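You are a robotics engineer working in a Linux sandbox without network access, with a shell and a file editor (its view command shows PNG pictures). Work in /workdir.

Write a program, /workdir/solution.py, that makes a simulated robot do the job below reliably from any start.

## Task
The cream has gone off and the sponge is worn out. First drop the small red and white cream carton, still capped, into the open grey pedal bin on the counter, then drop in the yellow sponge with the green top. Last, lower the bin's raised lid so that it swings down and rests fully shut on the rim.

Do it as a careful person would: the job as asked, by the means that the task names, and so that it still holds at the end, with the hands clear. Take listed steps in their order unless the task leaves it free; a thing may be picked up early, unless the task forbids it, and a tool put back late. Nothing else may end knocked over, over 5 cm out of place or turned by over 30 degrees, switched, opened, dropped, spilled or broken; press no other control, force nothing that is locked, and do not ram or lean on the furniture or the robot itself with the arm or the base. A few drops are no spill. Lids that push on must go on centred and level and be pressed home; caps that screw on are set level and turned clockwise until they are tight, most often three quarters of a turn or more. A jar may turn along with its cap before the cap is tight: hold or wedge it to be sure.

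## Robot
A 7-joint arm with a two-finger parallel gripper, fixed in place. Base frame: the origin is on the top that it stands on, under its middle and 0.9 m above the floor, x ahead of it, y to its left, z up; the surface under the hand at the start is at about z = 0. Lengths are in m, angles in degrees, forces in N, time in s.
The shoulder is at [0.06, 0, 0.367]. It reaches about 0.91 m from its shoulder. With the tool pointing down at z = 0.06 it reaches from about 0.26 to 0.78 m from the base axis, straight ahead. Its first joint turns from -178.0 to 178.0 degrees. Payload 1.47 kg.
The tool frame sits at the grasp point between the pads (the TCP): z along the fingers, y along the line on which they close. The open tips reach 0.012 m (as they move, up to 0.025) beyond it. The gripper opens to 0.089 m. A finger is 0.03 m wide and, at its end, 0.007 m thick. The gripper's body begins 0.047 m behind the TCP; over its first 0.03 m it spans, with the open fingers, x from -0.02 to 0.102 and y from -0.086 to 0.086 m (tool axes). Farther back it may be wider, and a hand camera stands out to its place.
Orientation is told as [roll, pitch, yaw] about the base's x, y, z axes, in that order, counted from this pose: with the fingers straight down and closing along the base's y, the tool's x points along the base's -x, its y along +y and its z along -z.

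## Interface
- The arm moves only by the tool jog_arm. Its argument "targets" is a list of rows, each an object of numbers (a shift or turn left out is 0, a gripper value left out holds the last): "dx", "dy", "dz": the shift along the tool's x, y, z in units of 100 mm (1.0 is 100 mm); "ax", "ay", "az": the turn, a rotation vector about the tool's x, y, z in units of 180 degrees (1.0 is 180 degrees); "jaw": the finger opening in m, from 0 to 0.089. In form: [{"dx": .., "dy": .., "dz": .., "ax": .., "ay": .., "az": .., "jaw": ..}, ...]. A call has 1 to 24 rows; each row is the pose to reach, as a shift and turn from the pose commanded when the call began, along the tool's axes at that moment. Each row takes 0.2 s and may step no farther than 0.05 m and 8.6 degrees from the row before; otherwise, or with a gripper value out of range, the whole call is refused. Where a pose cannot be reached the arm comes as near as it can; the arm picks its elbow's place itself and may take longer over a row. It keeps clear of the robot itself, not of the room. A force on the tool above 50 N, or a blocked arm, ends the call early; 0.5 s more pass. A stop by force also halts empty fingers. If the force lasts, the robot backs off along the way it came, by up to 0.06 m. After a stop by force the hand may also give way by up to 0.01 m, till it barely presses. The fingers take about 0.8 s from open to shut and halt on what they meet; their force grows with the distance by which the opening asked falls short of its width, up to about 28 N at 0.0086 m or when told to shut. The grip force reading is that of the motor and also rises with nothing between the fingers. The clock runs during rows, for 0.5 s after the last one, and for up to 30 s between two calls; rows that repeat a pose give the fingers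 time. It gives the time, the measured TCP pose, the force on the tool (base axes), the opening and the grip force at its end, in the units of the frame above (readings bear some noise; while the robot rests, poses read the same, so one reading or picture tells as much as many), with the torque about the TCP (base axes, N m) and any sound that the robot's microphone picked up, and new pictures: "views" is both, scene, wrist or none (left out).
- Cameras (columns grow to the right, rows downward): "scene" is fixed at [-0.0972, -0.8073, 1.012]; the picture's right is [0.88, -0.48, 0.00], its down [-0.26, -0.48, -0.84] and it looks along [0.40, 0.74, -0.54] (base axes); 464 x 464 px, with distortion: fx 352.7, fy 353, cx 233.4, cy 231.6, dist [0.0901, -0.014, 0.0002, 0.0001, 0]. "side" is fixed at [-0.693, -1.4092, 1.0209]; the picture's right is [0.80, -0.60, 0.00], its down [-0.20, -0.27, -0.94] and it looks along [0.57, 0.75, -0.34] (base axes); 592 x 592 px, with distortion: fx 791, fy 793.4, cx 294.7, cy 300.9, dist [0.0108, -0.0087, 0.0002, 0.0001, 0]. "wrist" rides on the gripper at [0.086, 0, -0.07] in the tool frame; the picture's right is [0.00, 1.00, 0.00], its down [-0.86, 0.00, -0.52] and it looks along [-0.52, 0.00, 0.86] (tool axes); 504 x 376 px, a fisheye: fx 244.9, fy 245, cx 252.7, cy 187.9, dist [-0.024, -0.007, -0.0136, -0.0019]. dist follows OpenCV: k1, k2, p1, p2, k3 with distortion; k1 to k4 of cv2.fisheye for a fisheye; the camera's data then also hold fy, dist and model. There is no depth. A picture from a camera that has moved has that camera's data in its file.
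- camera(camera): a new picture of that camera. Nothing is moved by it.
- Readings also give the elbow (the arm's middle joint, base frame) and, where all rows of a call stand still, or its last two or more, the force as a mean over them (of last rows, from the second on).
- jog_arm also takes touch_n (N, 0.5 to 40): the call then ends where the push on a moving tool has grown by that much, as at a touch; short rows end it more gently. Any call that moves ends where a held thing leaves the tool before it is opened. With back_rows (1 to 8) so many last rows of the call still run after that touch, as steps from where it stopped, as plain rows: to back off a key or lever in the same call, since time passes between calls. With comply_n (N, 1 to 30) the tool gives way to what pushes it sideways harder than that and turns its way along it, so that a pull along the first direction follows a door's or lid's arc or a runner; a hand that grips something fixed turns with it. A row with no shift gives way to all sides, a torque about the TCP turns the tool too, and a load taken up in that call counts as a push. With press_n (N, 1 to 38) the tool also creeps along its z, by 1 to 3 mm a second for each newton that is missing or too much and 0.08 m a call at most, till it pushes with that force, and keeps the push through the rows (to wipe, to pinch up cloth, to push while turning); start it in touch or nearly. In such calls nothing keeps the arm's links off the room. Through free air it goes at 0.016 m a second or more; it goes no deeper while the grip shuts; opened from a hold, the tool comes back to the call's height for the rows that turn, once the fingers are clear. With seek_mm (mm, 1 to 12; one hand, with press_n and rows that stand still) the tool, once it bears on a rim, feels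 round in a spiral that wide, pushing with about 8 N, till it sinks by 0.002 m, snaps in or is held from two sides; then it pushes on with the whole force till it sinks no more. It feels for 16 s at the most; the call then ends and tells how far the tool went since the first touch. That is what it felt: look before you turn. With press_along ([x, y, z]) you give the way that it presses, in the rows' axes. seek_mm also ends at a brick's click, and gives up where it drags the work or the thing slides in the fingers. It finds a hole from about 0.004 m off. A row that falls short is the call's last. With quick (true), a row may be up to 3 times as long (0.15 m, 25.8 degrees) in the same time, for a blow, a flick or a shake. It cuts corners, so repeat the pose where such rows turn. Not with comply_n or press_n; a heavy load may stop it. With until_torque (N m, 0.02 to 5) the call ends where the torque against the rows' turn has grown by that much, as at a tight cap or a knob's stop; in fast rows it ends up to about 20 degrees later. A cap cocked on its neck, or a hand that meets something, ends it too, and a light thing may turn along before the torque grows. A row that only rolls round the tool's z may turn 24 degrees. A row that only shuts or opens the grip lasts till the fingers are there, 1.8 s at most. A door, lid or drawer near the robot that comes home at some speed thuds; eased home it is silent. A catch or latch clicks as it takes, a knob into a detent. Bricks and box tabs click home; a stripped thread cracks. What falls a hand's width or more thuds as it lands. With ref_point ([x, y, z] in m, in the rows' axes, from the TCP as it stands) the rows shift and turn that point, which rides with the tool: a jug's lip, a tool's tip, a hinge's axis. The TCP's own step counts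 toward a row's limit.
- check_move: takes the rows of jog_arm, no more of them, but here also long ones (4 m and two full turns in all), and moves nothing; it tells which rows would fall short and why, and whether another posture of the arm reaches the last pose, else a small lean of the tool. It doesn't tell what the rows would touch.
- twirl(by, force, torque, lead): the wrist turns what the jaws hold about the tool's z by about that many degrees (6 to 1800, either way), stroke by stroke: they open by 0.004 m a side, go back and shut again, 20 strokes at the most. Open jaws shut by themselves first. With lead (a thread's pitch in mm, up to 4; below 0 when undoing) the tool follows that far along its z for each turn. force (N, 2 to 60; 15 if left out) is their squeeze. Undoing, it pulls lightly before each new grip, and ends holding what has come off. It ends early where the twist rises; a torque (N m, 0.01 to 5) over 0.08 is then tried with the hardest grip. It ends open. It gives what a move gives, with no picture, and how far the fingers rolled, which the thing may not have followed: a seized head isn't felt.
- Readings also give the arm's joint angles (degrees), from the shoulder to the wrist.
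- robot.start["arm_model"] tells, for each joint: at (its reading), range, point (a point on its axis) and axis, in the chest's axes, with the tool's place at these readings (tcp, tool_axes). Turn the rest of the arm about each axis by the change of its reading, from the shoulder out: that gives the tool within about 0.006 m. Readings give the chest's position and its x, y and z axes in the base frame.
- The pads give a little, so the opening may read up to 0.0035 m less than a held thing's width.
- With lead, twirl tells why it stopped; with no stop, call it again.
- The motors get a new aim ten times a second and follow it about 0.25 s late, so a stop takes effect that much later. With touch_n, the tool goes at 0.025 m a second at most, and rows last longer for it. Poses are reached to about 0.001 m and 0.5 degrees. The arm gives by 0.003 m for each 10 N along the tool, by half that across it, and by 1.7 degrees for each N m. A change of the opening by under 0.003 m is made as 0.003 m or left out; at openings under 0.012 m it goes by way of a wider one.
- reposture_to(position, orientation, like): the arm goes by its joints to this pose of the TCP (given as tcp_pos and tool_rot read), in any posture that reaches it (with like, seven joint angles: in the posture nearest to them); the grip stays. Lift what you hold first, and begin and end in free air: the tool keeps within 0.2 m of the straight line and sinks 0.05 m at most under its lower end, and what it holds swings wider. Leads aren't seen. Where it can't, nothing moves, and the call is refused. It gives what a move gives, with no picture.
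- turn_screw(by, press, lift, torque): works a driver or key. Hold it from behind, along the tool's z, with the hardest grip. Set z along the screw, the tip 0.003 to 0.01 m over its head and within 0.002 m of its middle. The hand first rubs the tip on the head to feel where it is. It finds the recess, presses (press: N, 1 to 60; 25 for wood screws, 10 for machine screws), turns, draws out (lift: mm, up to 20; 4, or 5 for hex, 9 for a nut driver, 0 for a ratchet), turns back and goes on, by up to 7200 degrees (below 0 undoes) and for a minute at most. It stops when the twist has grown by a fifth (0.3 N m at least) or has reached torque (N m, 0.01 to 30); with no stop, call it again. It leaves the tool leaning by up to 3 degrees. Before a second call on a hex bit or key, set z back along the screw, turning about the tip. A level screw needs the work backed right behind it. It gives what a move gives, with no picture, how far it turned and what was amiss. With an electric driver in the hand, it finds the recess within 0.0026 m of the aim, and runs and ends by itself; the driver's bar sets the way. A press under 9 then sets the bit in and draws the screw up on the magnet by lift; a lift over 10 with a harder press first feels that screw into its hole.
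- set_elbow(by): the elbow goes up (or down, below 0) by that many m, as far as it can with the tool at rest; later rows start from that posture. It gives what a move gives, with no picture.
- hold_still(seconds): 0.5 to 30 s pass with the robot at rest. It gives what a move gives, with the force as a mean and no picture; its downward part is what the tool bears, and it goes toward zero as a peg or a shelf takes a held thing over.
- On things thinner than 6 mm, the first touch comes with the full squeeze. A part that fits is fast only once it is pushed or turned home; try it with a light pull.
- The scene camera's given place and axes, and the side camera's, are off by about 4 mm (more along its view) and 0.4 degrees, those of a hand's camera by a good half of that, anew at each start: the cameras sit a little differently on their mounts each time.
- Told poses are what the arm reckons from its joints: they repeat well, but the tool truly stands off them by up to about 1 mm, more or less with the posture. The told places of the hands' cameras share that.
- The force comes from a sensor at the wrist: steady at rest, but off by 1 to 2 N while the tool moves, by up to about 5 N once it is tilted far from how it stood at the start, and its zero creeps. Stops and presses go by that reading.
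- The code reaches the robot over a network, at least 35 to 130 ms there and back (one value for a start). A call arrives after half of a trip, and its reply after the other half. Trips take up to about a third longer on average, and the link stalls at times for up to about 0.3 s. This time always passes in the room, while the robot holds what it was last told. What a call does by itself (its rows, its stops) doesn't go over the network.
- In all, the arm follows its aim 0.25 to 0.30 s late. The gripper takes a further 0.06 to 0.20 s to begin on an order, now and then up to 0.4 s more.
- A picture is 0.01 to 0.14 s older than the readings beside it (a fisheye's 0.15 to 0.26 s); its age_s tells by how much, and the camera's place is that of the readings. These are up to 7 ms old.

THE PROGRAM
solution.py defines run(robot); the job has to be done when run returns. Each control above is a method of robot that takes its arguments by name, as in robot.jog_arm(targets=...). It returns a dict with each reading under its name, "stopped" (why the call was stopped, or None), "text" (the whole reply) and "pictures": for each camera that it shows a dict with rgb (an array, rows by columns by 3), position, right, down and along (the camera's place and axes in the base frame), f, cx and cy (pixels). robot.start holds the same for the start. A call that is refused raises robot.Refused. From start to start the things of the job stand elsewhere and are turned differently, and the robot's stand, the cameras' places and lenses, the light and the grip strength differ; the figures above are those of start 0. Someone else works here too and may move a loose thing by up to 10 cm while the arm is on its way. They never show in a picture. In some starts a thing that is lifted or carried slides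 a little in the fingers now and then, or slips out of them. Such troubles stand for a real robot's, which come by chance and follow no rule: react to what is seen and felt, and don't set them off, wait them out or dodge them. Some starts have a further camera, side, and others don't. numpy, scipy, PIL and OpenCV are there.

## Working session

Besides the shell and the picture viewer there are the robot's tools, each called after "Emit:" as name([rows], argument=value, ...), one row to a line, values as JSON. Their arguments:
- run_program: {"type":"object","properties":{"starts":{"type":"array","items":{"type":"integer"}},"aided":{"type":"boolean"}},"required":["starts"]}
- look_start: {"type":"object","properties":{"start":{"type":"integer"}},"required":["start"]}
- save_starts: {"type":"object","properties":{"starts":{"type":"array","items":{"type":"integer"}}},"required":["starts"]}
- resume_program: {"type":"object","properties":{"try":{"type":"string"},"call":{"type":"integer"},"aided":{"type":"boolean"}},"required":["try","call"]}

Start 0 reads:
time_s: 0.0
tcp_pos: [0.3222, 0.051, 0.5892]
tool_rot: [0.0, 0.0, -0.1]
ft_force: [0.0, 0.0, 0.0]
wrist_torque: [0.0, 0.0, 0.0]
finger_gap: 0.0888
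gripper_force: 0.0
joint angles: [101.6, -53.0, -32.6, 96.7, -32.4, 126.7, -120.1]
elbow: [0.1288, -0.197, 0.5791]
chest position: [0.0, 0.0001, 0.3669]
chest axes: [[1.0, 0.0, 0.0], [0.0, 1.0, 0.0], [0.0, 0.0, 1.0]]
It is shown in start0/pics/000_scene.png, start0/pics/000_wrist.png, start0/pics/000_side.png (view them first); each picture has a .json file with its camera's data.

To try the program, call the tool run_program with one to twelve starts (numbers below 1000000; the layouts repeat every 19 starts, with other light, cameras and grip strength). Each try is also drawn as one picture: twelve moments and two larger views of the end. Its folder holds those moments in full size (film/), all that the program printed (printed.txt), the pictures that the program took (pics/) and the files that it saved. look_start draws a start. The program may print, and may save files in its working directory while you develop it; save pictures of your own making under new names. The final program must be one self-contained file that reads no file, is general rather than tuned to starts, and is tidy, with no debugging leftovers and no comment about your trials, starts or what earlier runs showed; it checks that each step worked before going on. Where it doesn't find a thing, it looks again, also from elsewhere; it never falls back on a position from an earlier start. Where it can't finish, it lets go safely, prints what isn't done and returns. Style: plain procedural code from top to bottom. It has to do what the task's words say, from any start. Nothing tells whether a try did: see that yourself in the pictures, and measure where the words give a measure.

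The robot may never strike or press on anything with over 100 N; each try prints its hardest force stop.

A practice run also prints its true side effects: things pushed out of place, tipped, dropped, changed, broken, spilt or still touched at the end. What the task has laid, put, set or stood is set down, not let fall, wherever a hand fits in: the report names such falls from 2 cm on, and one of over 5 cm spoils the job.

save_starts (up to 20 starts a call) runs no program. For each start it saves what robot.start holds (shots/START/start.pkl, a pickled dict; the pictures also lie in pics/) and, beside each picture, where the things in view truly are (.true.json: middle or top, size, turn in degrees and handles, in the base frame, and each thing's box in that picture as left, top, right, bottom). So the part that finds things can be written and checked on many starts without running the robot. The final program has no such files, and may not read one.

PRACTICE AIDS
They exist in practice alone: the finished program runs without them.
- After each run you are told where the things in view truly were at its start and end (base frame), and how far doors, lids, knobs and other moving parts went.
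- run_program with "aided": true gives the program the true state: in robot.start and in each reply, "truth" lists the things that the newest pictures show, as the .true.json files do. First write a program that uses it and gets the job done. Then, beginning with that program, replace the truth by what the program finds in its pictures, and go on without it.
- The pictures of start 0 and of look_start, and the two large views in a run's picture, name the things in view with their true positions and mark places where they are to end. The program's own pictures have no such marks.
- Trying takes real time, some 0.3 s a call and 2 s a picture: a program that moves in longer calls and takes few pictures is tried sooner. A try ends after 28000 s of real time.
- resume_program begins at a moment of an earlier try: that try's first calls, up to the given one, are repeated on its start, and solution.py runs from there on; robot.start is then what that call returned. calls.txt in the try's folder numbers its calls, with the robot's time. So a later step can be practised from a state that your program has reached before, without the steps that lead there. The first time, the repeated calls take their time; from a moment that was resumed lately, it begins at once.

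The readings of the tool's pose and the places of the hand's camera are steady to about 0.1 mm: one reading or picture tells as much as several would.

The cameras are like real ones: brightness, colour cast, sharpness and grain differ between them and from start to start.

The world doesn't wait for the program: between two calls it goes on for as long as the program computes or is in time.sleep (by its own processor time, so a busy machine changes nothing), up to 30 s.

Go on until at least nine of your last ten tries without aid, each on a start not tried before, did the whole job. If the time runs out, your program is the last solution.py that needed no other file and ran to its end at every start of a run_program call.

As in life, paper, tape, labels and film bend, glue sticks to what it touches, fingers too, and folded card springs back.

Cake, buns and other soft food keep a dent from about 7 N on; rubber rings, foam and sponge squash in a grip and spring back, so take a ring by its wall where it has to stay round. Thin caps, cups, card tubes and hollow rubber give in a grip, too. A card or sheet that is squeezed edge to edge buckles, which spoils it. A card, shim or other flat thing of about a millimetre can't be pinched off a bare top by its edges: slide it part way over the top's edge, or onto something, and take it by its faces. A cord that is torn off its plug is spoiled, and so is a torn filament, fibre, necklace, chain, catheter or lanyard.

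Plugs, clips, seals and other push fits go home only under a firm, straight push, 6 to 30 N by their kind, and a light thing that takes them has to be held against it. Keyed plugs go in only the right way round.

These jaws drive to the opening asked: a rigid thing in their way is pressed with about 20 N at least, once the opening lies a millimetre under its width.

```bash
cd /workdir; ls -laR . | head -50; cat start0/pics/*.json; nproc; free -g; python3 -c "import cv2, numpy, scipy; print(cv2.__version__, numpy.__version__, scipy.__version__)"; pip list 2>/dev/null
```

```text
.:
total 16
drwxr-xr-x  4 agent agent 4096 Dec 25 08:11 .
drwxr-xr-x 22 root  root  4096 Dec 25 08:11 ..
drwxr-xr-x  2 agent agent 4096 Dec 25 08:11 pics
drwxr-xr-x  3 agent agent 4096 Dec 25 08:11 start0

./pics:
total 8
drwxr-xr-x 2 agent agent 4096 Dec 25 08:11 .
drwxr-xr-x 4 agent agent 4096 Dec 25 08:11 ..

./start0:
total 12
drwxr-xr-x 3 agent agent 4096 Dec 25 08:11 .
drwxr-xr-x 4 agent agent 4096 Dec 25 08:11 ..
drwxr-xr-x 2 agent agent 4096 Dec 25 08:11 pics

./start0/pics:
total 1032
drwxr-xr-x 2 agent agent   4096 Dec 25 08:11 .
drwxr-xr-x 3 agent agent   4096 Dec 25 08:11 ..
-rw-r--r-- 1 agent agent    274 Jan  1  1970 000_scene.json
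-rw-r--r-- 1 agent agent 269721 Jan  1  1970 000_scene.png
-rw-r--r-- 1 agent agent    276 Jan  1  1970 000_side.json
-rw-r--r-- 1 agent agent 483810 Jan  1  1970 000_side.png
-rw-r--r-- 1 agent agent    272 Jan  1  1970 000_wrist.json
-rw-r--r-- 1 agent agent 275349 Jan  1  1970 000_wrist.png
{"position": [-0.0972, -0.8073, 1.012], "right": [0.8765, -0.4814, 0.0], "down": [-0.2612, -0.4755, -0.84], "along": [0.4044, 0.7363, -0.5425], "f": 352.7, "cx": 233.4, "cy": 231.6, "fy": 353.0, "dist": [0.0901, -0.014, 0.0002, 0.0001, 0], "model": "radial", "age_s": 0.122}{"position": [-0.693, -1.4092, 1.0209], "right": [0.7974, -0.6035, 0.0], "down": [-0.2021, -0.2671, -0.9422], "along": [0.5686, 0.7513, -0.335], "f": 791.0, "cx": 294.7, "cy": 300.9, "fy": 793.4, "dist": [0.0108, -0.0087, 0.0002, 0.0001, 0], "model": "radial", "age_s": 0.124}{"position": [0.236, 0.0507, 0.659], "right": [0.0017, 1.0, -0.0012], "down": [0.8559, -0.0008, 0.5172], "along": [0.5172, -0.0019, -0.8559], "f": 244.9, "cx": 252.7, "cy": 187.9, "fy": 245.0, "dist": [-0.024, -0.007, -0.0136, -0.0019], "model": "fisheye", "age_s": 0.171}2
               total        used        free      shared  buff/cache   available
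Mem:               3           0           3           0           0           3
Swap:              0           0           0
4.12.0 2.3.5 1.16.1
```

View /workdir/start0/pics/000_scene.png

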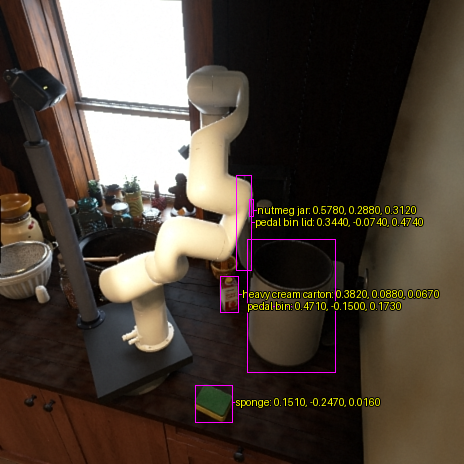

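View /workdir/start0/pics/000_wrist.png

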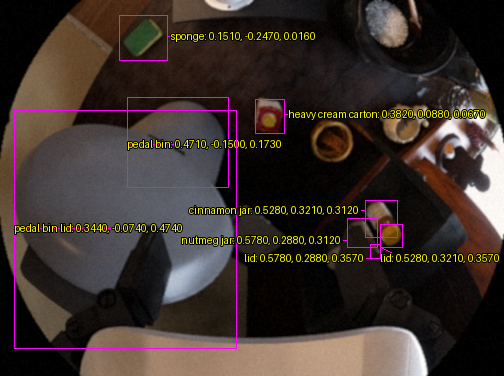

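View /workdir/start0/pics/000_side.png

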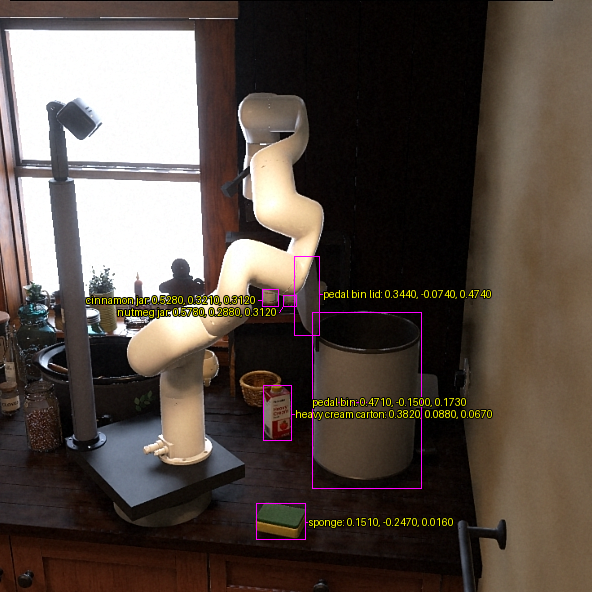

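Emit:
save_starts(starts=[0,1,2,3,4,5,6,7,8,9,10,11,12,13,14,15,16,17,18,19])

```text
shots/0: start.pkl, pics/000_scene.true.json, pics/000_wrist.true.json, pics/000_side.true.json
shots/1: start.pkl, pics/000_scene.true.json, pics/000_wrist.true.json, pics/000_side.true.json
shots/2: start.pkl, pics/000_scene.true.json, pics/000_wrist.true.json, pics/000_side.true.json
shots/3: start.pkl, pics/000_scene.true.json, pics/000_wrist.true.json, pics/000_side.true.json
shots/4: start.pkl, pics/000_scene.true.json, pics/000_wrist.true.json, pics/000_side.true.json
shots/5: start.pkl, pics/000_scene.true.json, pics/000_wrist.true.json, pics/000_side.true.json
shots/6: start.pkl, pics/000_scene.true.json, pics/000_wrist.true.json, pics/000_side.true.json
shots/7: start.pkl, pics/000_scene.true.json, pics/000_wrist.true.json, pics/000_side.true.json
shots/8: start.pkl, pics/000_scene.true.json, pics/000_wrist.true.json, pics/000_side.true.json
shots/9: start.pkl, pics/000_scene.true.json, pics/000_wrist.true.json
shots/10: start.pkl, pics/000_scene.true.json, pics/000_wrist.true.json, pics/000_side.true.json
shots/11: start.pkl, pics/000_scene.true.json, pics/000_wrist.true.json, pics/000_side.true.json
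shots/12: start.pkl, pics/000_scene.true.json, pics/000_wrist.true.json, pics/000_side.true.json
shots/13: start.pkl, pics/000_scene.true.json, pics/000_wrist.true.json, pics/000_side.true.json
shots/14: start.pkl, pics/000_scene.true.json, pics/000_wrist.true.json, pics/000_side.true.json
shots/15: start.pkl, pics/000_scene.true.json, pics/000_wrist.true.json, pics/000_side.true.json
shots/16: start.pkl, pics/000_scene.true.json, pics/000_wrist.true.json, pics/000_side.true.json
shots/17: start.pkl, pics/000_scene.true.json, pics/000_wrist.true.json, pics/000_side.true.json
shots/18: start.pkl, pics/000_scene.true.json, pics/000_wrist.true.json, pics/000_side.true.json
shots/19: start.pkl, pics/000_scene.true.json, pics/000_wrist.true.json, pics/000_side.true.json
```

```bash
cd /workdir; ls shots/0 shots/0/pics; cat shots/0/pics/*.true.json; python3 -c "
import pickle
s=pickle.load(open('shots/0/start.pkl','rb'))
for k,v in s.items():
    if k=='pictures':
        for c,p in v.items(): print(c,{a:(b if a!='rgb' else b.shape) for a,b in p.items()})
    else: print(k,v)
"
```

```text
shots/0:
pics
start.pkl

shots/0/pics:
000_scene.json
000_scene.png
000_scene.true.json
000_side.json
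000_side.png
000_side.true.json
000_wrist.json
000_wrist.png
000_wrist.true.json
{"time_s": 0.0, "things": [{"name": "heavy cream carton", "centre": [0.382, 0.088, 0.067], "size": [0.057, 0.057, 0.133], "yaw": -10.0, "tilt": 0, "foot_top_z": [0.0, 0.133], "box": [220, 276, 238, 312]}, {"name": "pedal bin", "centre": [0.471, -0.15, 0.173], "size": [0.25, 0.25, 0.345], "yaw": 59.0, "tilt": 0, "foot_top_z": [0.0, 0.345], "box": [247, 239, 335, 372]}, {"name": "sponge", "centre": [0.151, -0.247, 0.016], "corners": [[0.149, -0.193, 0.029], [0.1, -0.227, 0.003], [0.152, -0.301, 0.003], [0.201, -0.266, 0.017]], "top_z": 0.032, "box": [195, 385, 232, 422]}, {"name": "pedal bin lid", "centre": [0.344, -0.074, 0.474], "handles": [[0.346, -0.075, 0.61]], "moves": "turns", "axis": [-0.51, -0.86, 0.0], "pivot": [0.364, -0.086, 0.349], "now": 94.0, "shut_open": [0.0, 94.0], "box": [236, 175, 251, 270]}, {"name": "lid", "centre": [0.528, 0.321, 0.357], "size": [0.039, 0.039, 0.018], "yaw": -37.0, "tilt": 0, "foot_top_z": [0.348, 0.366]}, {"name": "lid", "centre": [0.578, 0.288, 0.357], "size": [0.039, 0.039, 0.018], "yaw": -37.0, "tilt": 0, "foot_top_z": [0.348, 0.366]}, {"name": "cinnamon jar", "centre": [0.528, 0.321, 0.312], "size": [0.043, 0.043, 0.1], "yaw": -37.0, "tilt": 0, "foot_top_z": [0.262, 0.362]}, {"name": "nutmeg jar", "centre": [0.578, 0.288, 0.312], "size": [0.043, 0.043, 0.1], "yaw": -37.0, "tilt": 0, "foot_top_z": [0.262, 0.362], "box": [249, 199, 253, 216]}]}{"time_s": 0.0, "things": [{"name": "heavy cream carton", "centre": [0.382, 0.088, 0.067], "size": [0.057, 0.057, 0.133], "yaw": -10.0, "tilt": 0, "foot_top_z": [0.0, 0.133], "box": [263, 385, 291, 440]}, {"name": "pedal bin", "centre": [0.471, -0.15, 0.173], "size": [0.25, 0.25, 0.345], "yaw": 59.0, "tilt": 0,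 "foot_top_z": [0.0, 0.345], "box": [312, 312, 421, 488]}, {"name": "sponge", "centre": [0.151, -0.247, 0.016], "corners": [[0.149, -0.193, 0.029], [0.1, -0.227, 0.003], [0.152, -0.301, 0.003], [0.201, -0.266, 0.017]], "top_z": 0.032, "box": [256, 503, 305, 539]}, {"name": "pedal bin lid", "centre": [0.344, -0.074, 0.474], "handles": [[0.346, -0.075, 0.61]], "moves": "turns", "axis": [-0.51, -0.86, 0.0], "pivot": [0.364, -0.086, 0.349], "now": 94.0, "shut_open": [0.0, 94.0], "box": [294, 256, 319, 335]}, {"name": "lid", "centre": [0.528, 0.321, 0.357], "size": [0.039, 0.039, 0.018], "yaw": -37.0, "tilt": 0, "foot_top_z": [0.348, 0.366]}, {"name": "lid", "centre": [0.578, 0.288, 0.357], "size": [0.039, 0.039, 0.018], "yaw": -37.0, "tilt": 0, "foot_top_z": [0.348, 0.366]}, {"name": "cinnamon jar", "centre": [0.528, 0.321, 0.312], "size": [0.043, 0.043, 0.1], "yaw": -37.0, "tilt": 0, "foot_top_z": [0.262, 0.362], "box": [262, 289, 278, 306]}, {"name": "nutmeg jar", "centre": [0.578, 0.288, 0.312], "size": [0.043, 0.043, 0.1], "yaw": -37.0, "tilt": 0, "foot_top_z": [0.262, 0.362], "box": [283, 295, 296, 306]}]}{"time_s": 0.0, "things": [{"name": "heavy cream carton", "centre": [0.382, 0.088, 0.067], "size": [0.057, 0.057, 0.133], "yaw": -10.0, "tilt": 0, "foot_top_z": [0.0, 0.133], "box": [255, 99, 284, 133]}, {"name": "pedal bin", "centre": [0.471, -0.15, 0.173], "size": [0.25, 0.25, 0.345], "yaw": 59.0, "tilt": 0, "foot_top_z": [0.0, 0.345], "box": [127, 97, 228, 187]}, {"name": "sponge", "centre": [0.151, -0.247, 0.016], "corners": [[0.149, -0.193, 0.029], [0.1, -0.227, 0.003], [0.152, -0.301, 0.003], [0.201, -0.266, 0.017]], "top_z": 0.032, "box": [119, 15, 167, 60]}, {"name": "pedal bin lid", "centre": [0.344, -0.074, 0.474], "handles": [[0.346, -0.075, 0.61]], "moves":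 "turns", "axis": [-0.51, -0.86, 0.0], "pivot": [0.364, -0.086, 0.349], "now": 94.0, "shut_open": [0.0, 94.0], "box": [14, 110, 236, 348]}, {"name": "lid", "centre": [0.528, 0.321, 0.357], "size": [0.039, 0.039, 0.018], "yaw": -37.0, "tilt": 0, "foot_top_z": [0.348, 0.366], "box": [380, 224, 402, 247]}, {"name": "lid", "centre": [0.578, 0.288, 0.357], "size": [0.039, 0.039, 0.018], "yaw": -37.0, "tilt": 0, "foot_top_z": [0.348, 0.366], "box": [370, 244, 380, 258]}, {"name": "cinnamon jar", "centre": [0.528, 0.321, 0.312], "size": [0.043, 0.043, 0.1], "yaw": -37.0, "tilt": 0, "foot_top_z": [0.262, 0.362], "box": [365, 200, 397, 237]}, {"name": "nutmeg jar", "centre": [0.578, 0.288, 0.312], "size": [0.043, 0.043, 0.1], "yaw": -37.0, "tilt": 0, "foot_top_z": [0.262, 0.362], "box": [347, 218, 377, 247]}]}stopped None
text time_s: 0.0
tcp_pos: [0.3222, 0.051, 0.5892]
tool_rot: [0.0, 0.0, -0.1]
ft_force: [0.0, 0.0, 0.0]
wrist_torque: [0.0, 0.0, 0.0]
finger_gap: 0.0888
gripper_force: 0.0
joint angles: [101.6, -53.0, -32.6, 96.7, -32.4, 126.7, -120.1]
elbow: [0.1288, -0.197, 0.5791]
chest position: [0.0, 0.0001, 0.3669]
chest axes: [[1.0, 0.0, 0.0], [0.0, 1.0, 0.0], [0.0, 0.0, 1.0]]
time_s 0.0
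tcp_pos [0.3222, 0.051, 0.5892]
tool_rot [0.0, 0.0, -0.1]
ft_force [0.0, 0.0, 0.0]
wrist_torque [0.0, 0.0, 0.0]
finger_gap 0.0888
gripper_force 0.0
joint angles [101.6, -53.0, -32.6, 96.7, -32.4, 126.7, -120.1]
elbow [0.1288, -0.197, 0.5791]
chest position [0.0, 0.0001, 0.3669]
chest axes [[1.0, 0.0, 0.0], [0.0, 1.0, 0.0], [0.0, 0.0, 1.0]]
scene {'position': array([-0.0972, -0.8073,  1.012 ]), 'right': array([ 0.8765, -0.4814,  0.    ]), 'down': array([-0.2612, -0.4755, -0.84  ]), 'along': array([ 0.4044,  0.7363, -0.5425]), 'f': 352.7, 'cx': 233.4, 'cy': 231.6, 'fy': 353.0, 'dist': array([ 0.0901, -0.014 ,  0.0002,  0.0001,  0.    ]), 'model': 'radial', 'age_s': 0.122, 'rgb': (464, 464, 3)}
wrist {'position': array([0.236 , 0.0507, 0.659 ]), 'right': array([ 0.0017,  1.    , -0.0012]), 'down': array([ 8.559e-01, -8.000e-04,  5.172e-01]), 'along': array([ 0.5172, -0.0019, -0.8559]), 'f': 244.9, 'cx': 252.7, 'cy': 187.9, 'fy': 245.0, 'dist': array([-0.024 , -0.007 , -0.0136, -0.0019]), 'model': 'fisheye', 'age_s': 0.171, 'rgb': (376, 504, 3)}
side {'position': array([-0.693 , -1.4092,  1.0209]), 'right': array([ 0.7974, -0.6035,  0.    ]), 'down': array([-0.2021, -0.2671, -0.9422]), 'along': array([ 0.5686,  0.7513, -0.335 ]), 'f': 791.0, 'cx': 294.7, 'cy': 300.9, 'fy': 793.4, 'dist': array([ 0.0108, -0.0087,  0.0002,  0.0001,  0.    ]), 'model': 'radial', 'age_s': 0.124, 'rgb': (592, 592, 3)}
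arm_model {'at': [101.64, -52.96, -32.55, 96.7, -32.45, 126.73, -120.1], 'range': [[-175.0, 175.0], [-116.0, 118.0], [-175.0, 175.0], [-3.0, 181.0], [-175.0, 175.0], [-95.0, 178.0], [-175.0, 175.0]], 'point': [[0.06, 0.0, 0.0], [0.06, 0.0, 0.0], [0.1072, -0.2291, 0.1765], [0.1295, -0.1973, 0.2118], [0.2837, -0.0147, 0.4691], [0.2837, -0.0147, 0.4691], [0.322, 0.051, 0.3721]], 'axis': [[0.0, 0.0, 1.0], [-0.9794, -0.2017, 0.0], [0.161, -0.7818, 0.6023], [-0.8909, 0.1475, 0.4295], [0.403, 0.6929, 0.5979], [-0.8642, 0.5031, -0.0006], [0.0005, -0.0004, -1.0]], 'slides': [False, False, False, False, False, False, False], 'tcp': [0.3221, 0.0509, 0.2223], 'tool_axes': [[-1.0, 0.0018, -0.0005], [0.0018, 1.0, -0.0004], [0.0005, -0.0004, -1.0]]}
```

```bash
cd /workdir; cat > tab.py <<'E'
import json,glob,pickle,sys
import numpy as np
def truth(s):
    T={}
    for f in glob.glob(f'shots/{s}/pics/*.true.json'):
        for t in json.load(open(f))['things']:
            T.setdefault(t['name'],t)
    return T
if __name__=='__main__':
  for s in sorted(int(d.split('/')[1]) for d in glob.glob('shots/*')):
    T=truth(s); S=pickle.load(open(f'shots/{s}/start.pkl','rb'))
    print('---',s,'tcp',S['tcp_pos'],S['tool_rot'],S['joint angles'],S['chest position'])
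    print('   cam',S['pictures']['scene']['position'],S['pictures']['scene']['f'],S['pictures']['scene']['rgb'].shape, S['pictures']['wrist']['rgb'].shape,S['pictures']['wrist']['f'],S['pictures']['wrist']['model'])
    for n,t in T.items():
        if n in('lid',) : continue
        print('  ',n,{k:v for k,v in t.items() if k not in('name','box','moves','tilt')})
E
python3 tab.py
python3 - <<'E'
from PIL import Image, ImageDraw
import os
for cam,sz in (('scene',464),('wrist',504),('side',464)):
  for part in range(2):
    ims=[]
    for s in range(part*10,part*10+10):
        f=f'/workdir/shots/{s}/pics/000_{cam}.png'
        if os.path.exists(f):
            im=Image.open(f).convert('RGB'); im.thumbnail((sz,sz)); ImageDraw.Draw(im).text((5,5),str(s),fill=(255,255,0)); ims.append(im)
    h=max(i.height for i in ims)
    M=Image.new('RGB',(sz*4,h*3))
    for i,im in enumerate(ims): M.paste(im,((i%4)*sz,(i//4)*h))
    M.save(f'/workdir/pics/m_{cam}_{part}.png')
E
```

```text
--- 0 tcp [0.3222, 0.051, 0.5892] [0.0, 0.0, -0.1] [101.6, -53.0, -32.6, 96.7, -32.4, 126.7, -120.1] [0.0, 0.0001, 0.3669]
   cam [-0.0972 -0.8073  1.012 ] 352.7 (464, 464, 3) (376, 504, 3) 244.9 fisheye
   heavy cream carton {'centre': [0.382, 0.088, 0.067], 'size': [0.057, 0.057, 0.133], 'yaw': -10.0, 'foot_top_z': [0.0, 0.133]}
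   pedal bin {'centre': [0.471, -0.15, 0.173], 'size': [0.25, 0.25, 0.345], 'yaw': 59.0, 'foot_top_z': [0.0, 0.345]}
   sponge {'centre': [0.151, -0.247, 0.016], 'corners': [[0.149, -0.193, 0.029], [0.1, -0.227, 0.003], [0.152, -0.301, 0.003], [0.201, -0.266, 0.017]], 'top_z': 0.032}
   pedal bin lid {'centre': [0.344, -0.074, 0.474], 'handles': [[0.346, -0.075, 0.61]], 'axis': [-0.51, -0.86, 0.0], 'pivot': [0.364, -0.086, 0.349], 'now': 94.0, 'shut_open': [0.0, 94.0]}
   cinnamon jar {'centre': [0.528, 0.321, 0.312], 'size': [0.043, 0.043, 0.1], 'yaw': -37.0, 'foot_top_z': [0.262, 0.362]}
   nutmeg jar {'centre': [0.578, 0.288, 0.312], 'size': [0.043, 0.043, 0.1], 'yaw': -37.0, 'foot_top_z': [0.262, 0.362]}
--- 1 tcp [0.3238, -0.0392, 0.5894] [0.0, 0.0, 0.0] [66.8, -45.9, -31.8, 98.1, -26.0, 120.4, -150.5] [-0.0, 0.0, 0.367]
   cam [0.6973 0.3663 1.0085] 409.0 (464, 464, 3) (376, 504, 3) 244.9 fisheye
   heavy cream carton {'centre': [0.15, -0.182, 0.067], 'size': [0.057, 0.057, 0.133], 'yaw': 168.0, 'foot_top_z': [0.0, 0.133]}
   pedal bin {'centre': [0.266, -0.522, 0.173], 'size': [0.25, 0.25, 0.345], 'yaw': 90.0, 'foot_top_z': [0.0, 0.345]}
   sponge {'centre': [0.029, -0.59, 0.016], 'corners': [[0.062, -0.632, 0.003], [0.056, -0.543, 0.017], [-0.004, -0.548, 0.003], [0.003, -0.637, 0.003]], 'top_z': 0.032}
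   pedal bin lid {'centre': [0.118, -0.521, 0.474], 'handles': [[0.121, -0.521, 0.61]], 'axis': [-0.01, -1.0, 0.0], 'pivot': [0.141, -0.521, 0.349], 'now': 94.0, 'shut_open': [0.0, 94.0]}
   cinnamon jar {'centre': [0.6, -0.246, 0.312], 'size': [0.043, 0.043, 0.1], 'yaw': -82.0, 'foot_top_z': [0.262, 0.362]}
--- 2 tcp [0.3264, -0.0211, 0.5896] [-0.2, 0.0, -0.1] [-89.4, -50.2, 32.7, 97.2, 30.0, 124.0, 130.9] [0.0001, 0.0002, 0.367]
   cam [0.3686 0.2848 1.3731] 527.3 (464, 464, 3) (376, 504, 3) 244.9 fisheye
   heavy cream carton {'centre': [0.248, 0.314, 0.067], 'size': [0.057, 0.057, 0.133], 'yaw': -162.0, 'foot_top_z': [0.0, 0.133]}
   pedal bin {'centre': [0.478, 0.219, 0.173], 'size': [0.25, 0.25, 0.345], 'yaw': 89.0, 'foot_top_z': [0.0, 0.345]}
   sponge {'centre': [0.362, -0.033, 0.016], 'corners': [[0.346, 0.018, 0.003], [0.308, -0.029, 0.003], [0.378, -0.084, 0.017], [0.416, -0.037, 0.003]], 'top_z': 0.032}
   pedal bin lid {'centre': [0.33, 0.222, 0.474], 'handles': [[0.333, 0.222, 0.61]], 'axis': [-0.02, -1.0, 0.0], 'pivot': [0.353, 0.222, 0.349], 'now': 94.0, 'shut_open': [0.0, 94.0]}
--- 3 tcp [0.3192, -0.0631, 0.5892] [0.1, 0.0, 0.1] [83.6, -56.2, -32.0, 95.9, -35.0, 130.0, -140.0] [-0.0, 0.0001, 0.3669]
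   cam [ 0.5049 -0.3302  1.3487] 473.5 (464, 464, 3) (376, 504, 3) 244.9 fisheye
   heavy cream carton {'centre': [0.147, -0.205, 0.067], 'size': [0.057, 0.057, 0.133], 'yaw': 153.0, 'foot_top_z': [0.0, 0.133]}
   pedal bin {'centre': [0.198, -0.588, 0.173], 'size': [0.25, 0.25, 0.345], 'yaw': 12.0, 'foot_top_z': [0.0, 0.345]}
   sponge {'centre': [0.023, -0.212, 0.016], 'corners': [[0.071, -0.236, 0.003], [0.063, -0.176, 0.017], [-0.025, -0.188, 0.029], [-0.018, -0.248, 0.017]], 'top_z': 0.032}
   pedal bin lid {'centre': [0.167, -0.443, 0.474], 'handles': [[0.167, -0.446, 0.61]], 'axis': [-0.98, -0.21, 0.0], 'pivot': [0.172, -0.466, 0.349], 'now': 94.0, 'shut_open': [0.0, 94.0]}
   cinnamon jar {'centre': [0.6, -0.246, 0.312], 'size': [0.043, 0.043, 0.1], 'yaw': -82.0, 'foot_top_z': [0.262, 0.362]}
--- 4 tcp [0.1493, 0.0239, 0.188] [-3.0, -20.5, -161.4] [8.6, -58.5, 5.8, 181.0, 5.3, 78.2, -9.3] [0.0, -0.0001, 0.3671]
   cam [ 0.476  -0.0992  1.3593] 613.8 (464, 464, 3) (376, 504, 3) 244.9 fisheye
   heavy cream carton {'centre': [0.375, 0.133, 0.067], 'size': [0.057, 0.057, 0.133], 'yaw': -12.0, 'foot_top_z': [0.0, 0.133]}
   pedal bin {'centre': [0.661, 0.215, 0.173], 'size': [0.25, 0.25, 0.345], 'yaw': 159.0, 'foot_top_z': [0.0, 0.345]}
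   sponge {'centre': [0.531, -0.009, 0.016], 'corners': [[0.492, 0.028, 0.003], [0.482, -0.031, 0.017], [0.57, -0.046, 0.029], [0.58, 0.013, 0.017]], 'top_z': 0.032}
   pedal bin lid {'centre': [0.608, 0.077, 0.474], 'handles': [[0.609, 0.079, 0.61]], 'axis': [0.93, -0.36, 0.0], 'pivot': [0.616, 0.098, 0.349], 'now': 94.0, 'shut_open': [0.0, 94.0]}
   slow cooker dial {'centre': [-0.15, 0.204, 0.043], 'handles': [[-0.15, 0.196, 0.043]], 'axis': [0.0, 1.0, 0.0], 'pivot': [-0.15, 0.212, 0.043], 'now': 0.0, 'shut_open': [0.0, 180.0]}
--- 5 tcp [0.3251, 0.0255, 0.59] [-0.1, 0.0, 0.1] [54.6, -36.8, -24.5, 99.6, -15.8, 113.9, -152.1] [-0.0001, -0.0001, 0.3669]
   cam [0.1231 0.6914 1.376 ] 421.3 (464, 464, 3) (376, 504, 3) 244.9 fisheye
   heavy cream carton {'centre': [0.032, 0.339, 0.067], 'size': [0.057, 0.057, 0.133], 'yaw': -2.0, 'foot_top_z': [0.0, 0.133]}
   pedal bin {'centre': [0.335, 0.668, 0.173], 'size': [0.25, 0.25, 0.345], 'yaw': -134.0, 'foot_top_z': [0.0, 0.345]}
   sponge {'centre': [0.303, 0.167, 0.016], 'corners': [[0.252, 0.185, 0.029], [0.266, 0.127, 0.017], [0.353, 0.148, 0.003], [0.339, 0.207, 0.017]], 'top_z': 0.032}
   pedal bin lid {'centre': [0.442, 0.565, 0.474], 'handles': [[0.44, 0.567, 0.61]], 'axis': [0.69, 0.72, 0.0], 'pivot': [0.426, 0.581, 0.349], 'now': 94.0, 'shut_open': [0.0, 94.0]}
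--- 6 tcp [0.3253, -0.0317, 0.5898] [0.0, -0.1, -0.2] [61.5, -43.1, -30.5, 98.6, -23.2, 118.1, -153.1] [-0.0, 0.0001, 0.367]
   cam [0.3994 0.6491 0.8886] 208.2 (464, 464, 3) (376, 504, 3) 244.9 fisheye
   heavy cream carton {'centre': [0.247, -0.213, 0.067], 'size': [0.057, 0.057, 0.133], 'yaw': -148.0, 'foot_top_z': [0.0, 0.133]}
   pedal bin {'centre': [0.25, -0.5, 0.173], 'size': [0.25, 0.25, 0.345], 'yaw': 90.0, 'foot_top_z': [0.0, 0.345]}
   sponge {'centre': [0.067, -0.586, 0.016], 'corners': [[0.099, -0.629, 0.003], [0.095, -0.54, 0.003], [0.035, -0.543, 0.017], [0.039, -0.632, 0.029]], 'top_z': 0.032}
   pedal bin lid {'centre': [0.102, -0.5, 0.474], 'handles': [[0.105, -0.5, 0.61]], 'axis': [0.0, -1.0, 0.0], 'pivot': [0.125, -0.5, 0.349], 'now': 94.0, 'shut_open': [0.0, 94.0]}
   cinnamon jar {'centre': [0.6, -0.196, 0.312], 'size': [0.043, 0.043, 0.1], 'yaw': -82.0, 'foot_top_z': [0.262, 0.362]}
--- 7 tcp [0.3266, 0.0189, 0.5896] [0.0, 0.0, 0.0] [43.3, -34.5, -20.4, 100.0, -12.3, 112.3, -158.5] [0.0001, 0.0001, 0.367]
   cam [ 0.9472 -0.0561  1.072 ] 383.3 (464, 464, 3) (376, 504, 3) 244.9 fisheye
   heavy cream carton {'centre': [0.067, 0.255, 0.067], 'size': [0.057, 0.057, 0.133], 'yaw': -122.0, 'foot_top_z': [0.0, 0.133]}
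   pedal bin {'centre': [0.26, 0.559, 0.173], 'size': [0.25, 0.25, 0.345], 'yaw': 44.0, 'foot_top_z': [0.0, 0.345]}
   sponge {'centre': [0.308, 0.184, 0.016], 'corners': [[0.256, 0.198, 0.017], [0.275, 0.141, 0.003], [0.36, 0.17, 0.003], [0.341, 0.226, 0.003]], 'top_z': 0.032}
   pedal bin lid {'centre': [0.157, 0.665, 0.474], 'handles': [[0.159, 0.663, 0.61]], 'axis': [-0.72, -0.7, 0.0], 'pivot': [0.173, 0.648, 0.349], 'now': 94.0, 'shut_open': [0.0, 94.0]}
--- 8 tcp [0.3236, 0.045, 0.5896] [0.1, -0.1, -0.1] [101.1, -53.3, -32.5, 96.5, -32.7, 127.0, -120.9] [0.0, 0.0001, 0.3668]
   cam [ 0.3073 -0.4918  1.3787] 528.2 (464, 464, 3) (376, 504, 3) 244.9 fisheye
   heavy cream carton {'centre': [0.431, 0.062, 0.067], 'size': [0.057, 0.057, 0.133], 'yaw': 83.0, 'foot_top_z': [0.0, 0.133]}
   pedal bin {'centre': [0.542, -0.191, 0.173], 'size': [0.25, 0.25, 0.345], 'yaw': -50.0, 'foot_top_z': [0.0, 0.345]}
   sponge {'centre': [0.317, -0.252, 0.016], 'corners': [[0.371, -0.261, 0.003], [0.305, -0.2, 0.003], [0.264, -0.244, 0.017], [0.33, -0.305, 0.029]], 'top_z': 0.032}
   pedal bin lid {'centre': [0.655, -0.096, 0.474], 'handles': [[0.653, -0.098, 0.61]], 'axis': [-0.64, 0.77, 0.0], 'pivot': [0.638, -0.111, 0.349], 'now': 94.0, 'shut_open': [0.0, 94.0]}
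   cinnamon jar {'centre': [0.563, 0.285, 0.312], 'size': [0.043, 0.043, 0.1], 'yaw': -37.0, 'foot_top_z': [0.262, 0.362]}
--- 9 tcp [0.3269, 0.0026, 0.5892] [0.0, 0.0, 0.0] [-87.6, -51.7, 32.7, 96.9, 31.4, 125.6, 133.6] [-0.0001, -0.0002, 0.3671]
   cam [0.0584 0.7575 0.99  ] 338.3 (464, 464, 3) (376, 504, 3) 244.9 fisheye
   heavy cream carton {'centre': [0.223, 0.252, 0.067], 'size': [0.057, 0.057, 0.133], 'yaw': -158.0, 'foot_top_z': [0.0, 0.133]}
   pedal bin {'centre': [0.382, -0.013, 0.173], 'size': [0.25, 0.25, 0.345], 'yaw': 43.0, 'foot_top_z': [0.0, 0.345]}
   sponge {'centre': [0.216, -0.128, 0.016], 'corners': [[0.269, -0.134, 0.017], [0.201, -0.076, 0.029], [0.162, -0.122, 0.017], [0.23, -0.18, 0.003]], 'top_z': 0.032}
   pedal bin lid {'centre': [0.382, -0.013, 0.363], 'handles': [[0.475, -0.113, 0.351]], 'axis': [-0.73, -0.68, 0.0], 'pivot': [0.297, 0.079, 0.349], 'now': -0.0, 'shut_open': [0.0, 94.0]}
--- 10 tcp [0.3205, -0.0592, 0.5896] [0.0, 0.0, 0.0] [82.1, -55.0, -32.2, 96.1, -34.2, 128.8, -140.8] [0.0, -0.0002, 0.3669]
   cam [-0.6324 -0.3227  1.0797] 365.2 (464, 464, 3) (376, 504, 3) 244.9 fisheye
   heavy cream carton {'centre': [0.351, -0.301, 0.067], 'size': [0.057, 0.057, 0.133], 'yaw': -3.0, 'foot_top_z': [0.0, 0.133]}
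   pedal bin {'centre': [0.218, -0.61, 0.173], 'size': [0.25, 0.25, 0.345], 'yaw': -100.0, 'foot_top_z': [0.0, 0.345]}
   sponge {'centre': [0.002, -0.522, 0.016], 'corners': [[0.054, -0.536, 0.017], [0.035, -0.479, 0.003], [-0.05, -0.508, 0.003], [-0.031, -0.565, 0.003]], 'top_z': 0.032}
   pedal bin lid {'centre': [0.364, -0.635, 0.474], 'handles': [[0.361, -0.635, 0.61]], 'axis': [0.17, 0.99, 0.0], 'pivot': [0.341, -0.631, 0.349], 'now': 94.0, 'shut_open': [0.0, 94.0]}
   cinnamon jar {'centre': [0.6, -0.246, 0.312], 'size': [0.043, 0.043, 0.1], 'yaw': -82.0, 'foot_top_z': [0.262, 0.362]}
--- 11 tcp [0.3272, 0.0061, 0.5892] [0.1, 0.1, 0.1] [53.8, -37.6, -26.0, 99.4, -16.9, 114.4, -154.6] [0.0001, -0.0001, 0.367]
   cam [0.075  0.2282 1.358 ] 366.2 (464, 464, 3) (376, 504, 3) 244.9 fisheye
   heavy cream carton {'centre': [0.088, 0.506, 0.067], 'size': [0.057, 0.057, 0.133], 'yaw': 137.0, 'foot_top_z': [0.0, 0.133]}
   pedal bin {'centre': [0.398, 0.622, 0.173], 'size': [0.25, 0.25, 0.345], 'yaw': -135.0, 'foot_top_z': [0.0, 0.345]}
   sponge {'centre': [0.429, 0.374, 0.016], 'corners': [[0.43, 0.428, 0.003], [0.379, 0.354, 0.003], [0.428, 0.32, 0.003], [0.479, 0.393, 0.017]], 'top_z': 0.032}
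   pedal bin lid {'centre': [0.502, 0.516, 0.474], 'handles': [[0.5, 0.518, 0.61]], 'axis': [0.71, 0.7, 0.0], 'pivot': [0.486, 0.533, 0.349], 'now': 94.0, 'shut_open': [0.0, 94.0]}
--- 12 tcp [0.3201, -0.0595, 0.5894] [0.0, 0.1, 0.0] [-33.7, -31.6, 11.4, 100.4, 6.3, 110.7, 158.3] [0.0001, 0.0, 0.367]
   cam [-0.0917 -0.4598  1.3674] 503.9 (464, 464, 3) (376, 504, 3) 244.9 fisheye
   heavy cream carton {'centre': [0.345, -0.323, 0.067], 'size': [0.057, 0.057, 0.133], 'yaw': 90.0, 'foot_top_z': [0.0, 0.133]}
   pedal bin {'centre': [0.224, -0.717, 0.173], 'size': [0.25, 0.25, 0.345], 'yaw': 61.0, 'foot_top_z': [0.0, 0.345]}
   sponge {'centre': [0.031, -0.406, 0.016], 'corners': [[0.065, -0.364, 0.003], [0.005, -0.359, 0.003], [-0.003, -0.448, 0.017], [0.057, -0.453, 0.003]], 'top_z': 0.032}
   pedal bin lid {'centre': [0.095, -0.645, 0.474], 'handles': [[0.097, -0.646, 0.61]], 'axis': [-0.49, -0.87, 0.0], 'pivot': [0.115, -0.656, 0.349], 'now': 94.0, 'shut_open': [0.0, 94.0]}
--- 13 tcp [0.3237, -0.042, 0.5895] [0.0, 0.0, 0.0] [68.9, -47.0, -32.1, 97.9, -27.1, 121.4, -149.3] [0.0001, -0.0, 0.3671]
   cam [ 0.5143 -0.3952  1.3352] 526.4 (464, 464, 3) (376, 504, 3) 244.9 fisheye
   heavy cream carton {'centre': [0.165, -0.197, 0.067], 'size': [0.057, 0.057, 0.133], 'yaw': -97.0, 'foot_top_z': [0.0, 0.133]}
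   pedal bin {'centre': [0.228, -0.529, 0.173], 'size': [0.25, 0.25, 0.345], 'yaw': 91.0, 'foot_top_z': [0.0, 0.345]}
   sponge {'centre': [0.009, -0.273, 0.016], 'corners': [[0.044, -0.232, 0.029], [-0.015, -0.225, 0.003], [-0.026, -0.314, 0.003], [0.033, -0.321, 0.017]], 'top_z': 0.032}
   pedal bin lid {'centre': [0.08, -0.533, 0.474], 'handles': [[0.083, -0.533, 0.61]], 'axis': [0.02, -1.0, 0.0], 'pivot': [0.103, -0.532, 0.349], 'now': 94.0, 'shut_open': [0.0, 94.0]}
   cinnamon jar {'centre': [0.6, -0.246, 0.312], 'size': [0.043, 0.043, 0.1], 'yaw': -82.0, 'foot_top_z': [0.262, 0.362]}
--- 14 tcp [0.3253, -0.0293, 0.5897] [0.0, 0.0, 0.0] [60.1, -42.3, -30.1, 98.8, -22.4, 117.6, -153.9] [-0.0002, 0.0, 0.3671]
   cam [0.4065 0.2763 1.2069] 381.5 (464, 464, 3) (376, 504, 3) 244.9 fisheye
   heavy cream carton {'centre': [0.327, -0.317, 0.067], 'size': [0.057, 0.057, 0.133], 'yaw': 161.0, 'foot_top_z': [0.0, 0.133]}
   pedal bin {'centre': [0.226, -0.536, 0.173], 'size': [0.25, 0.25, 0.345], 'yaw': 170.0, 'foot_top_z': [0.0, 0.345]}
   sponge {'centre': [0.098, -0.275, 0.016], 'corners': [[0.151, -0.284, 0.017], [0.127, -0.229, 0.003], [0.045, -0.266, 0.003], [0.069, -0.321, 0.003]], 'top_z': 0.032}
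   pedal bin lid {'centre': [0.2, -0.682, 0.474], 'handles': [[0.2, -0.679, 0.61]], 'axis': [0.98, -0.18, 0.0], 'pivot': [0.204, -0.659, 0.349], 'now': 94.0, 'shut_open': [0.0, 94.0]}
   cinnamon jar {'centre': [0.6, -0.196, 0.312], 'size': [0.043, 0.043, 0.1], 'yaw': -82.0, 'foot_top_z': [0.262, 0.362]}
--- 15 tcp [0.3183, -0.0684, 0.5893] [0.0, 0.0, -0.1] [84.5, -57.1, -31.7, 95.6, -35.9, 131.2, -139.5] [-0.0, -0.0001, 0.3671]
   cam [ 0.4219 -0.6042  1.3645] 435.4 (464, 464, 3) (376, 504, 3) 244.9 fisheye
   heavy cream carton {'centre': [0.23, -0.27, 0.067], 'size': [0.057, 0.057, 0.133], 'yaw': -139.0, 'foot_top_z': [0.0, 0.133]}
   pedal bin {'centre': [0.201, -0.678, 0.173], 'size': [0.25, 0.25, 0.345], 'yaw': 85.0, 'foot_top_z': [0.0, 0.345]}
   sponge {'centre': [-0.006, -0.319, 0.016], 'corners': [[0.047, -0.327, 0.017], [0.022, -0.273, 0.003], [-0.059, -0.311, 0.003], [-0.034, -0.365, 0.003]], 'top_z': 0.032}
   pedal bin lid {'centre': [0.054, -0.666, 0.474], 'handles': [[0.056, -0.666, 0.61]], 'axis': [-0.08, -1.0, 0.0], 'pivot': [0.076, -0.668, 0.349], 'now': 94.0, 'shut_open': [0.0, 94.0]}
--- 16 tcp [0.3147, -0.0798, 0.5894] [0.0, 0.0, 0.0] [-38.2, -31.7, 11.3, 100.4, 6.3, 110.7, 153.7] [0.0001, -0.0001, 0.3671]
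   cam [-0.7051 -0.2364  1.0277] 389.1 (464, 464, 3) (376, 504, 3) 244.9 fisheye
   heavy cream carton {'centre': [0.173, -0.344, 0.067], 'size': [0.057, 0.057, 0.133], 'yaw': -176.0, 'foot_top_z': [0.0, 0.133]}
   pedal bin {'centre': [0.194, -0.641, 0.173], 'size': [0.25, 0.25, 0.345], 'yaw': -175.0, 'foot_top_z': [0.0, 0.345]}
   sponge {'centre': [-0.014, -0.534, 0.016], 'corners': [[0.018, -0.577, 0.003], [0.014, -0.488, 0.029], [-0.046, -0.491, 0.003], [-0.042, -0.58, 0.003]], 'top_z': 0.032}
   pedal bin lid {'centre': [0.207, -0.788, 0.474], 'handles': [[0.206, -0.786, 0.61]], 'axis': [1.0, 0.09, 0.0], 'pivot': [0.205, -0.766, 0.349], 'now': 94.0, 'shut_open': [0.0, 94.0]}
--- 17 tcp [0.3252, 0.0322, 0.5896] [-0.1, 0.0, 0.0] [54.8, -36.4, -24.1, 99.7, -15.4, 113.5, -151.3] [0.0001, 0.0001, 0.367]
   cam [ 0.7739 -0.1838  1.1271] 354.8 (464, 464, 3) (376, 504, 3) 244.9 fisheye
   heavy cream carton {'centre': [0.049, 0.255, 0.067], 'size': [0.057, 0.057, 0.133], 'yaw': 68.0, 'foot_top_z': [0.0, 0.133]}
   pedal bin {'centre': [0.188, 0.492, 0.173], 'size': [0.25, 0.25, 0.345], 'yaw': 26.0, 'foot_top_z': [0.0, 0.345]}
   sponge {'centre': [0.323, 0.179, 0.016], 'corners': [[0.275, 0.203, 0.017], [0.319, 0.125, 0.029], [0.371, 0.154, 0.029], [0.327, 0.233, 0.003]], 'top_z': 0.032}
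   pedal bin lid {'centre': [0.123, 0.625, 0.474], 'handles': [[0.124, 0.622, 0.61]], 'axis': [-0.9, -0.44, 0.0], 'pivot': [0.133, 0.604, 0.349], 'now': 94.0, 'shut_open': [0.0, 94.0]}
--- 18 tcp [0.3102, -0.0932, 0.5894] [0.0, 0.0, 0.0] [-38.2, -31.4, 9.7, 100.4, 5.4, 110.5, 152.0] [0.0, 0.0001, 0.3669]
   cam [-0.6916 -0.2654  0.9951] 375.8 (464, 464, 3) (376, 504, 3) 244.9 fisheye
   heavy cream carton {'centre': [0.182, -0.413, 0.067], 'size': [0.057, 0.057, 0.133], 'yaw': -178.0, 'foot_top_z': [0.0, 0.133]}
   pedal bin {'centre': [0.133, -0.656, 0.173], 'size': [0.25, 0.25, 0.345], 'yaw': -94.0, 'foot_top_z': [0.0, 0.345]}
   sponge {'centre': [0.052, -0.288, 0.016], 'corners': [[0.104, -0.274, 0.003], [0.019, -0.245, 0.003], [0.0, -0.302, 0.003], [0.085, -0.331, 0.029]], 'top_z': 0.032}
   pedal bin lid {'centre': [0.281, -0.666, 0.474], 'handles': [[0.278, -0.666, 0.61]], 'axis': [0.07, 1.0, 0.0], 'pivot': [0.258, -0.665, 0.349], 'now': 94.0, 'shut_open': [0.0, 94.0]}
   cinnamon jar {'centre': [0.6, -0.246, 0.312], 'size': [0.043, 0.043, 0.1], 'yaw': -82.0, 'foot_top_z': [0.262, 0.362]}
--- 19 tcp [0.3225, 0.051, 0.5898] [0.1, 0.0, 0.0] [101.7, -53.0, -32.6, 96.5, -32.5, 126.7, -120.2] [0.0, 0.0001, 0.367]
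   cam [ 0.6077 -0.0956  1.3437] 372.0 (464, 464, 3) (376, 504, 3) 244.9 fisheye
   heavy cream carton {'centre': [0.382, 0.088, 0.067], 'size': [0.057, 0.057, 0.133], 'yaw': -10.0, 'foot_top_z': [0.0, 0.133]}
   pedal bin {'centre': [0.471, -0.15, 0.173], 'size': [0.25, 0.25, 0.345], 'yaw': 59.0, 'foot_top_z': [0.0, 0.345]}
   sponge {'centre': [0.151, -0.247, 0.016], 'corners': [[0.149, -0.193, 0.029], [0.1, -0.227, 0.003], [0.152, -0.301, 0.003], [0.201, -0.266, 0.017]], 'top_z': 0.032}
   pedal bin lid {'centre': [0.344, -0.074, 0.474], 'handles': [[0.346, -0.075, 0.61]], 'axis': [-0.51, -0.86, 0.0], 'pivot': [0.364, -0.086, 0.349], 'now': 94.0, 'shut_open': [0.0, 94.0]}
   cinnamon jar {'centre': [0.528, 0.321, 0.312], 'size': [0.043, 0.043, 0.1], 'yaw': -37.0, 'foot_top_z': [0.262, 0.362]}
   nutmeg jar {'centre': [0.578, 0.288, 0.312], 'size': [0.043, 0.043, 0.1], 'yaw': -37.0, 'foot_top_z': [0.262, 0.362]}
```

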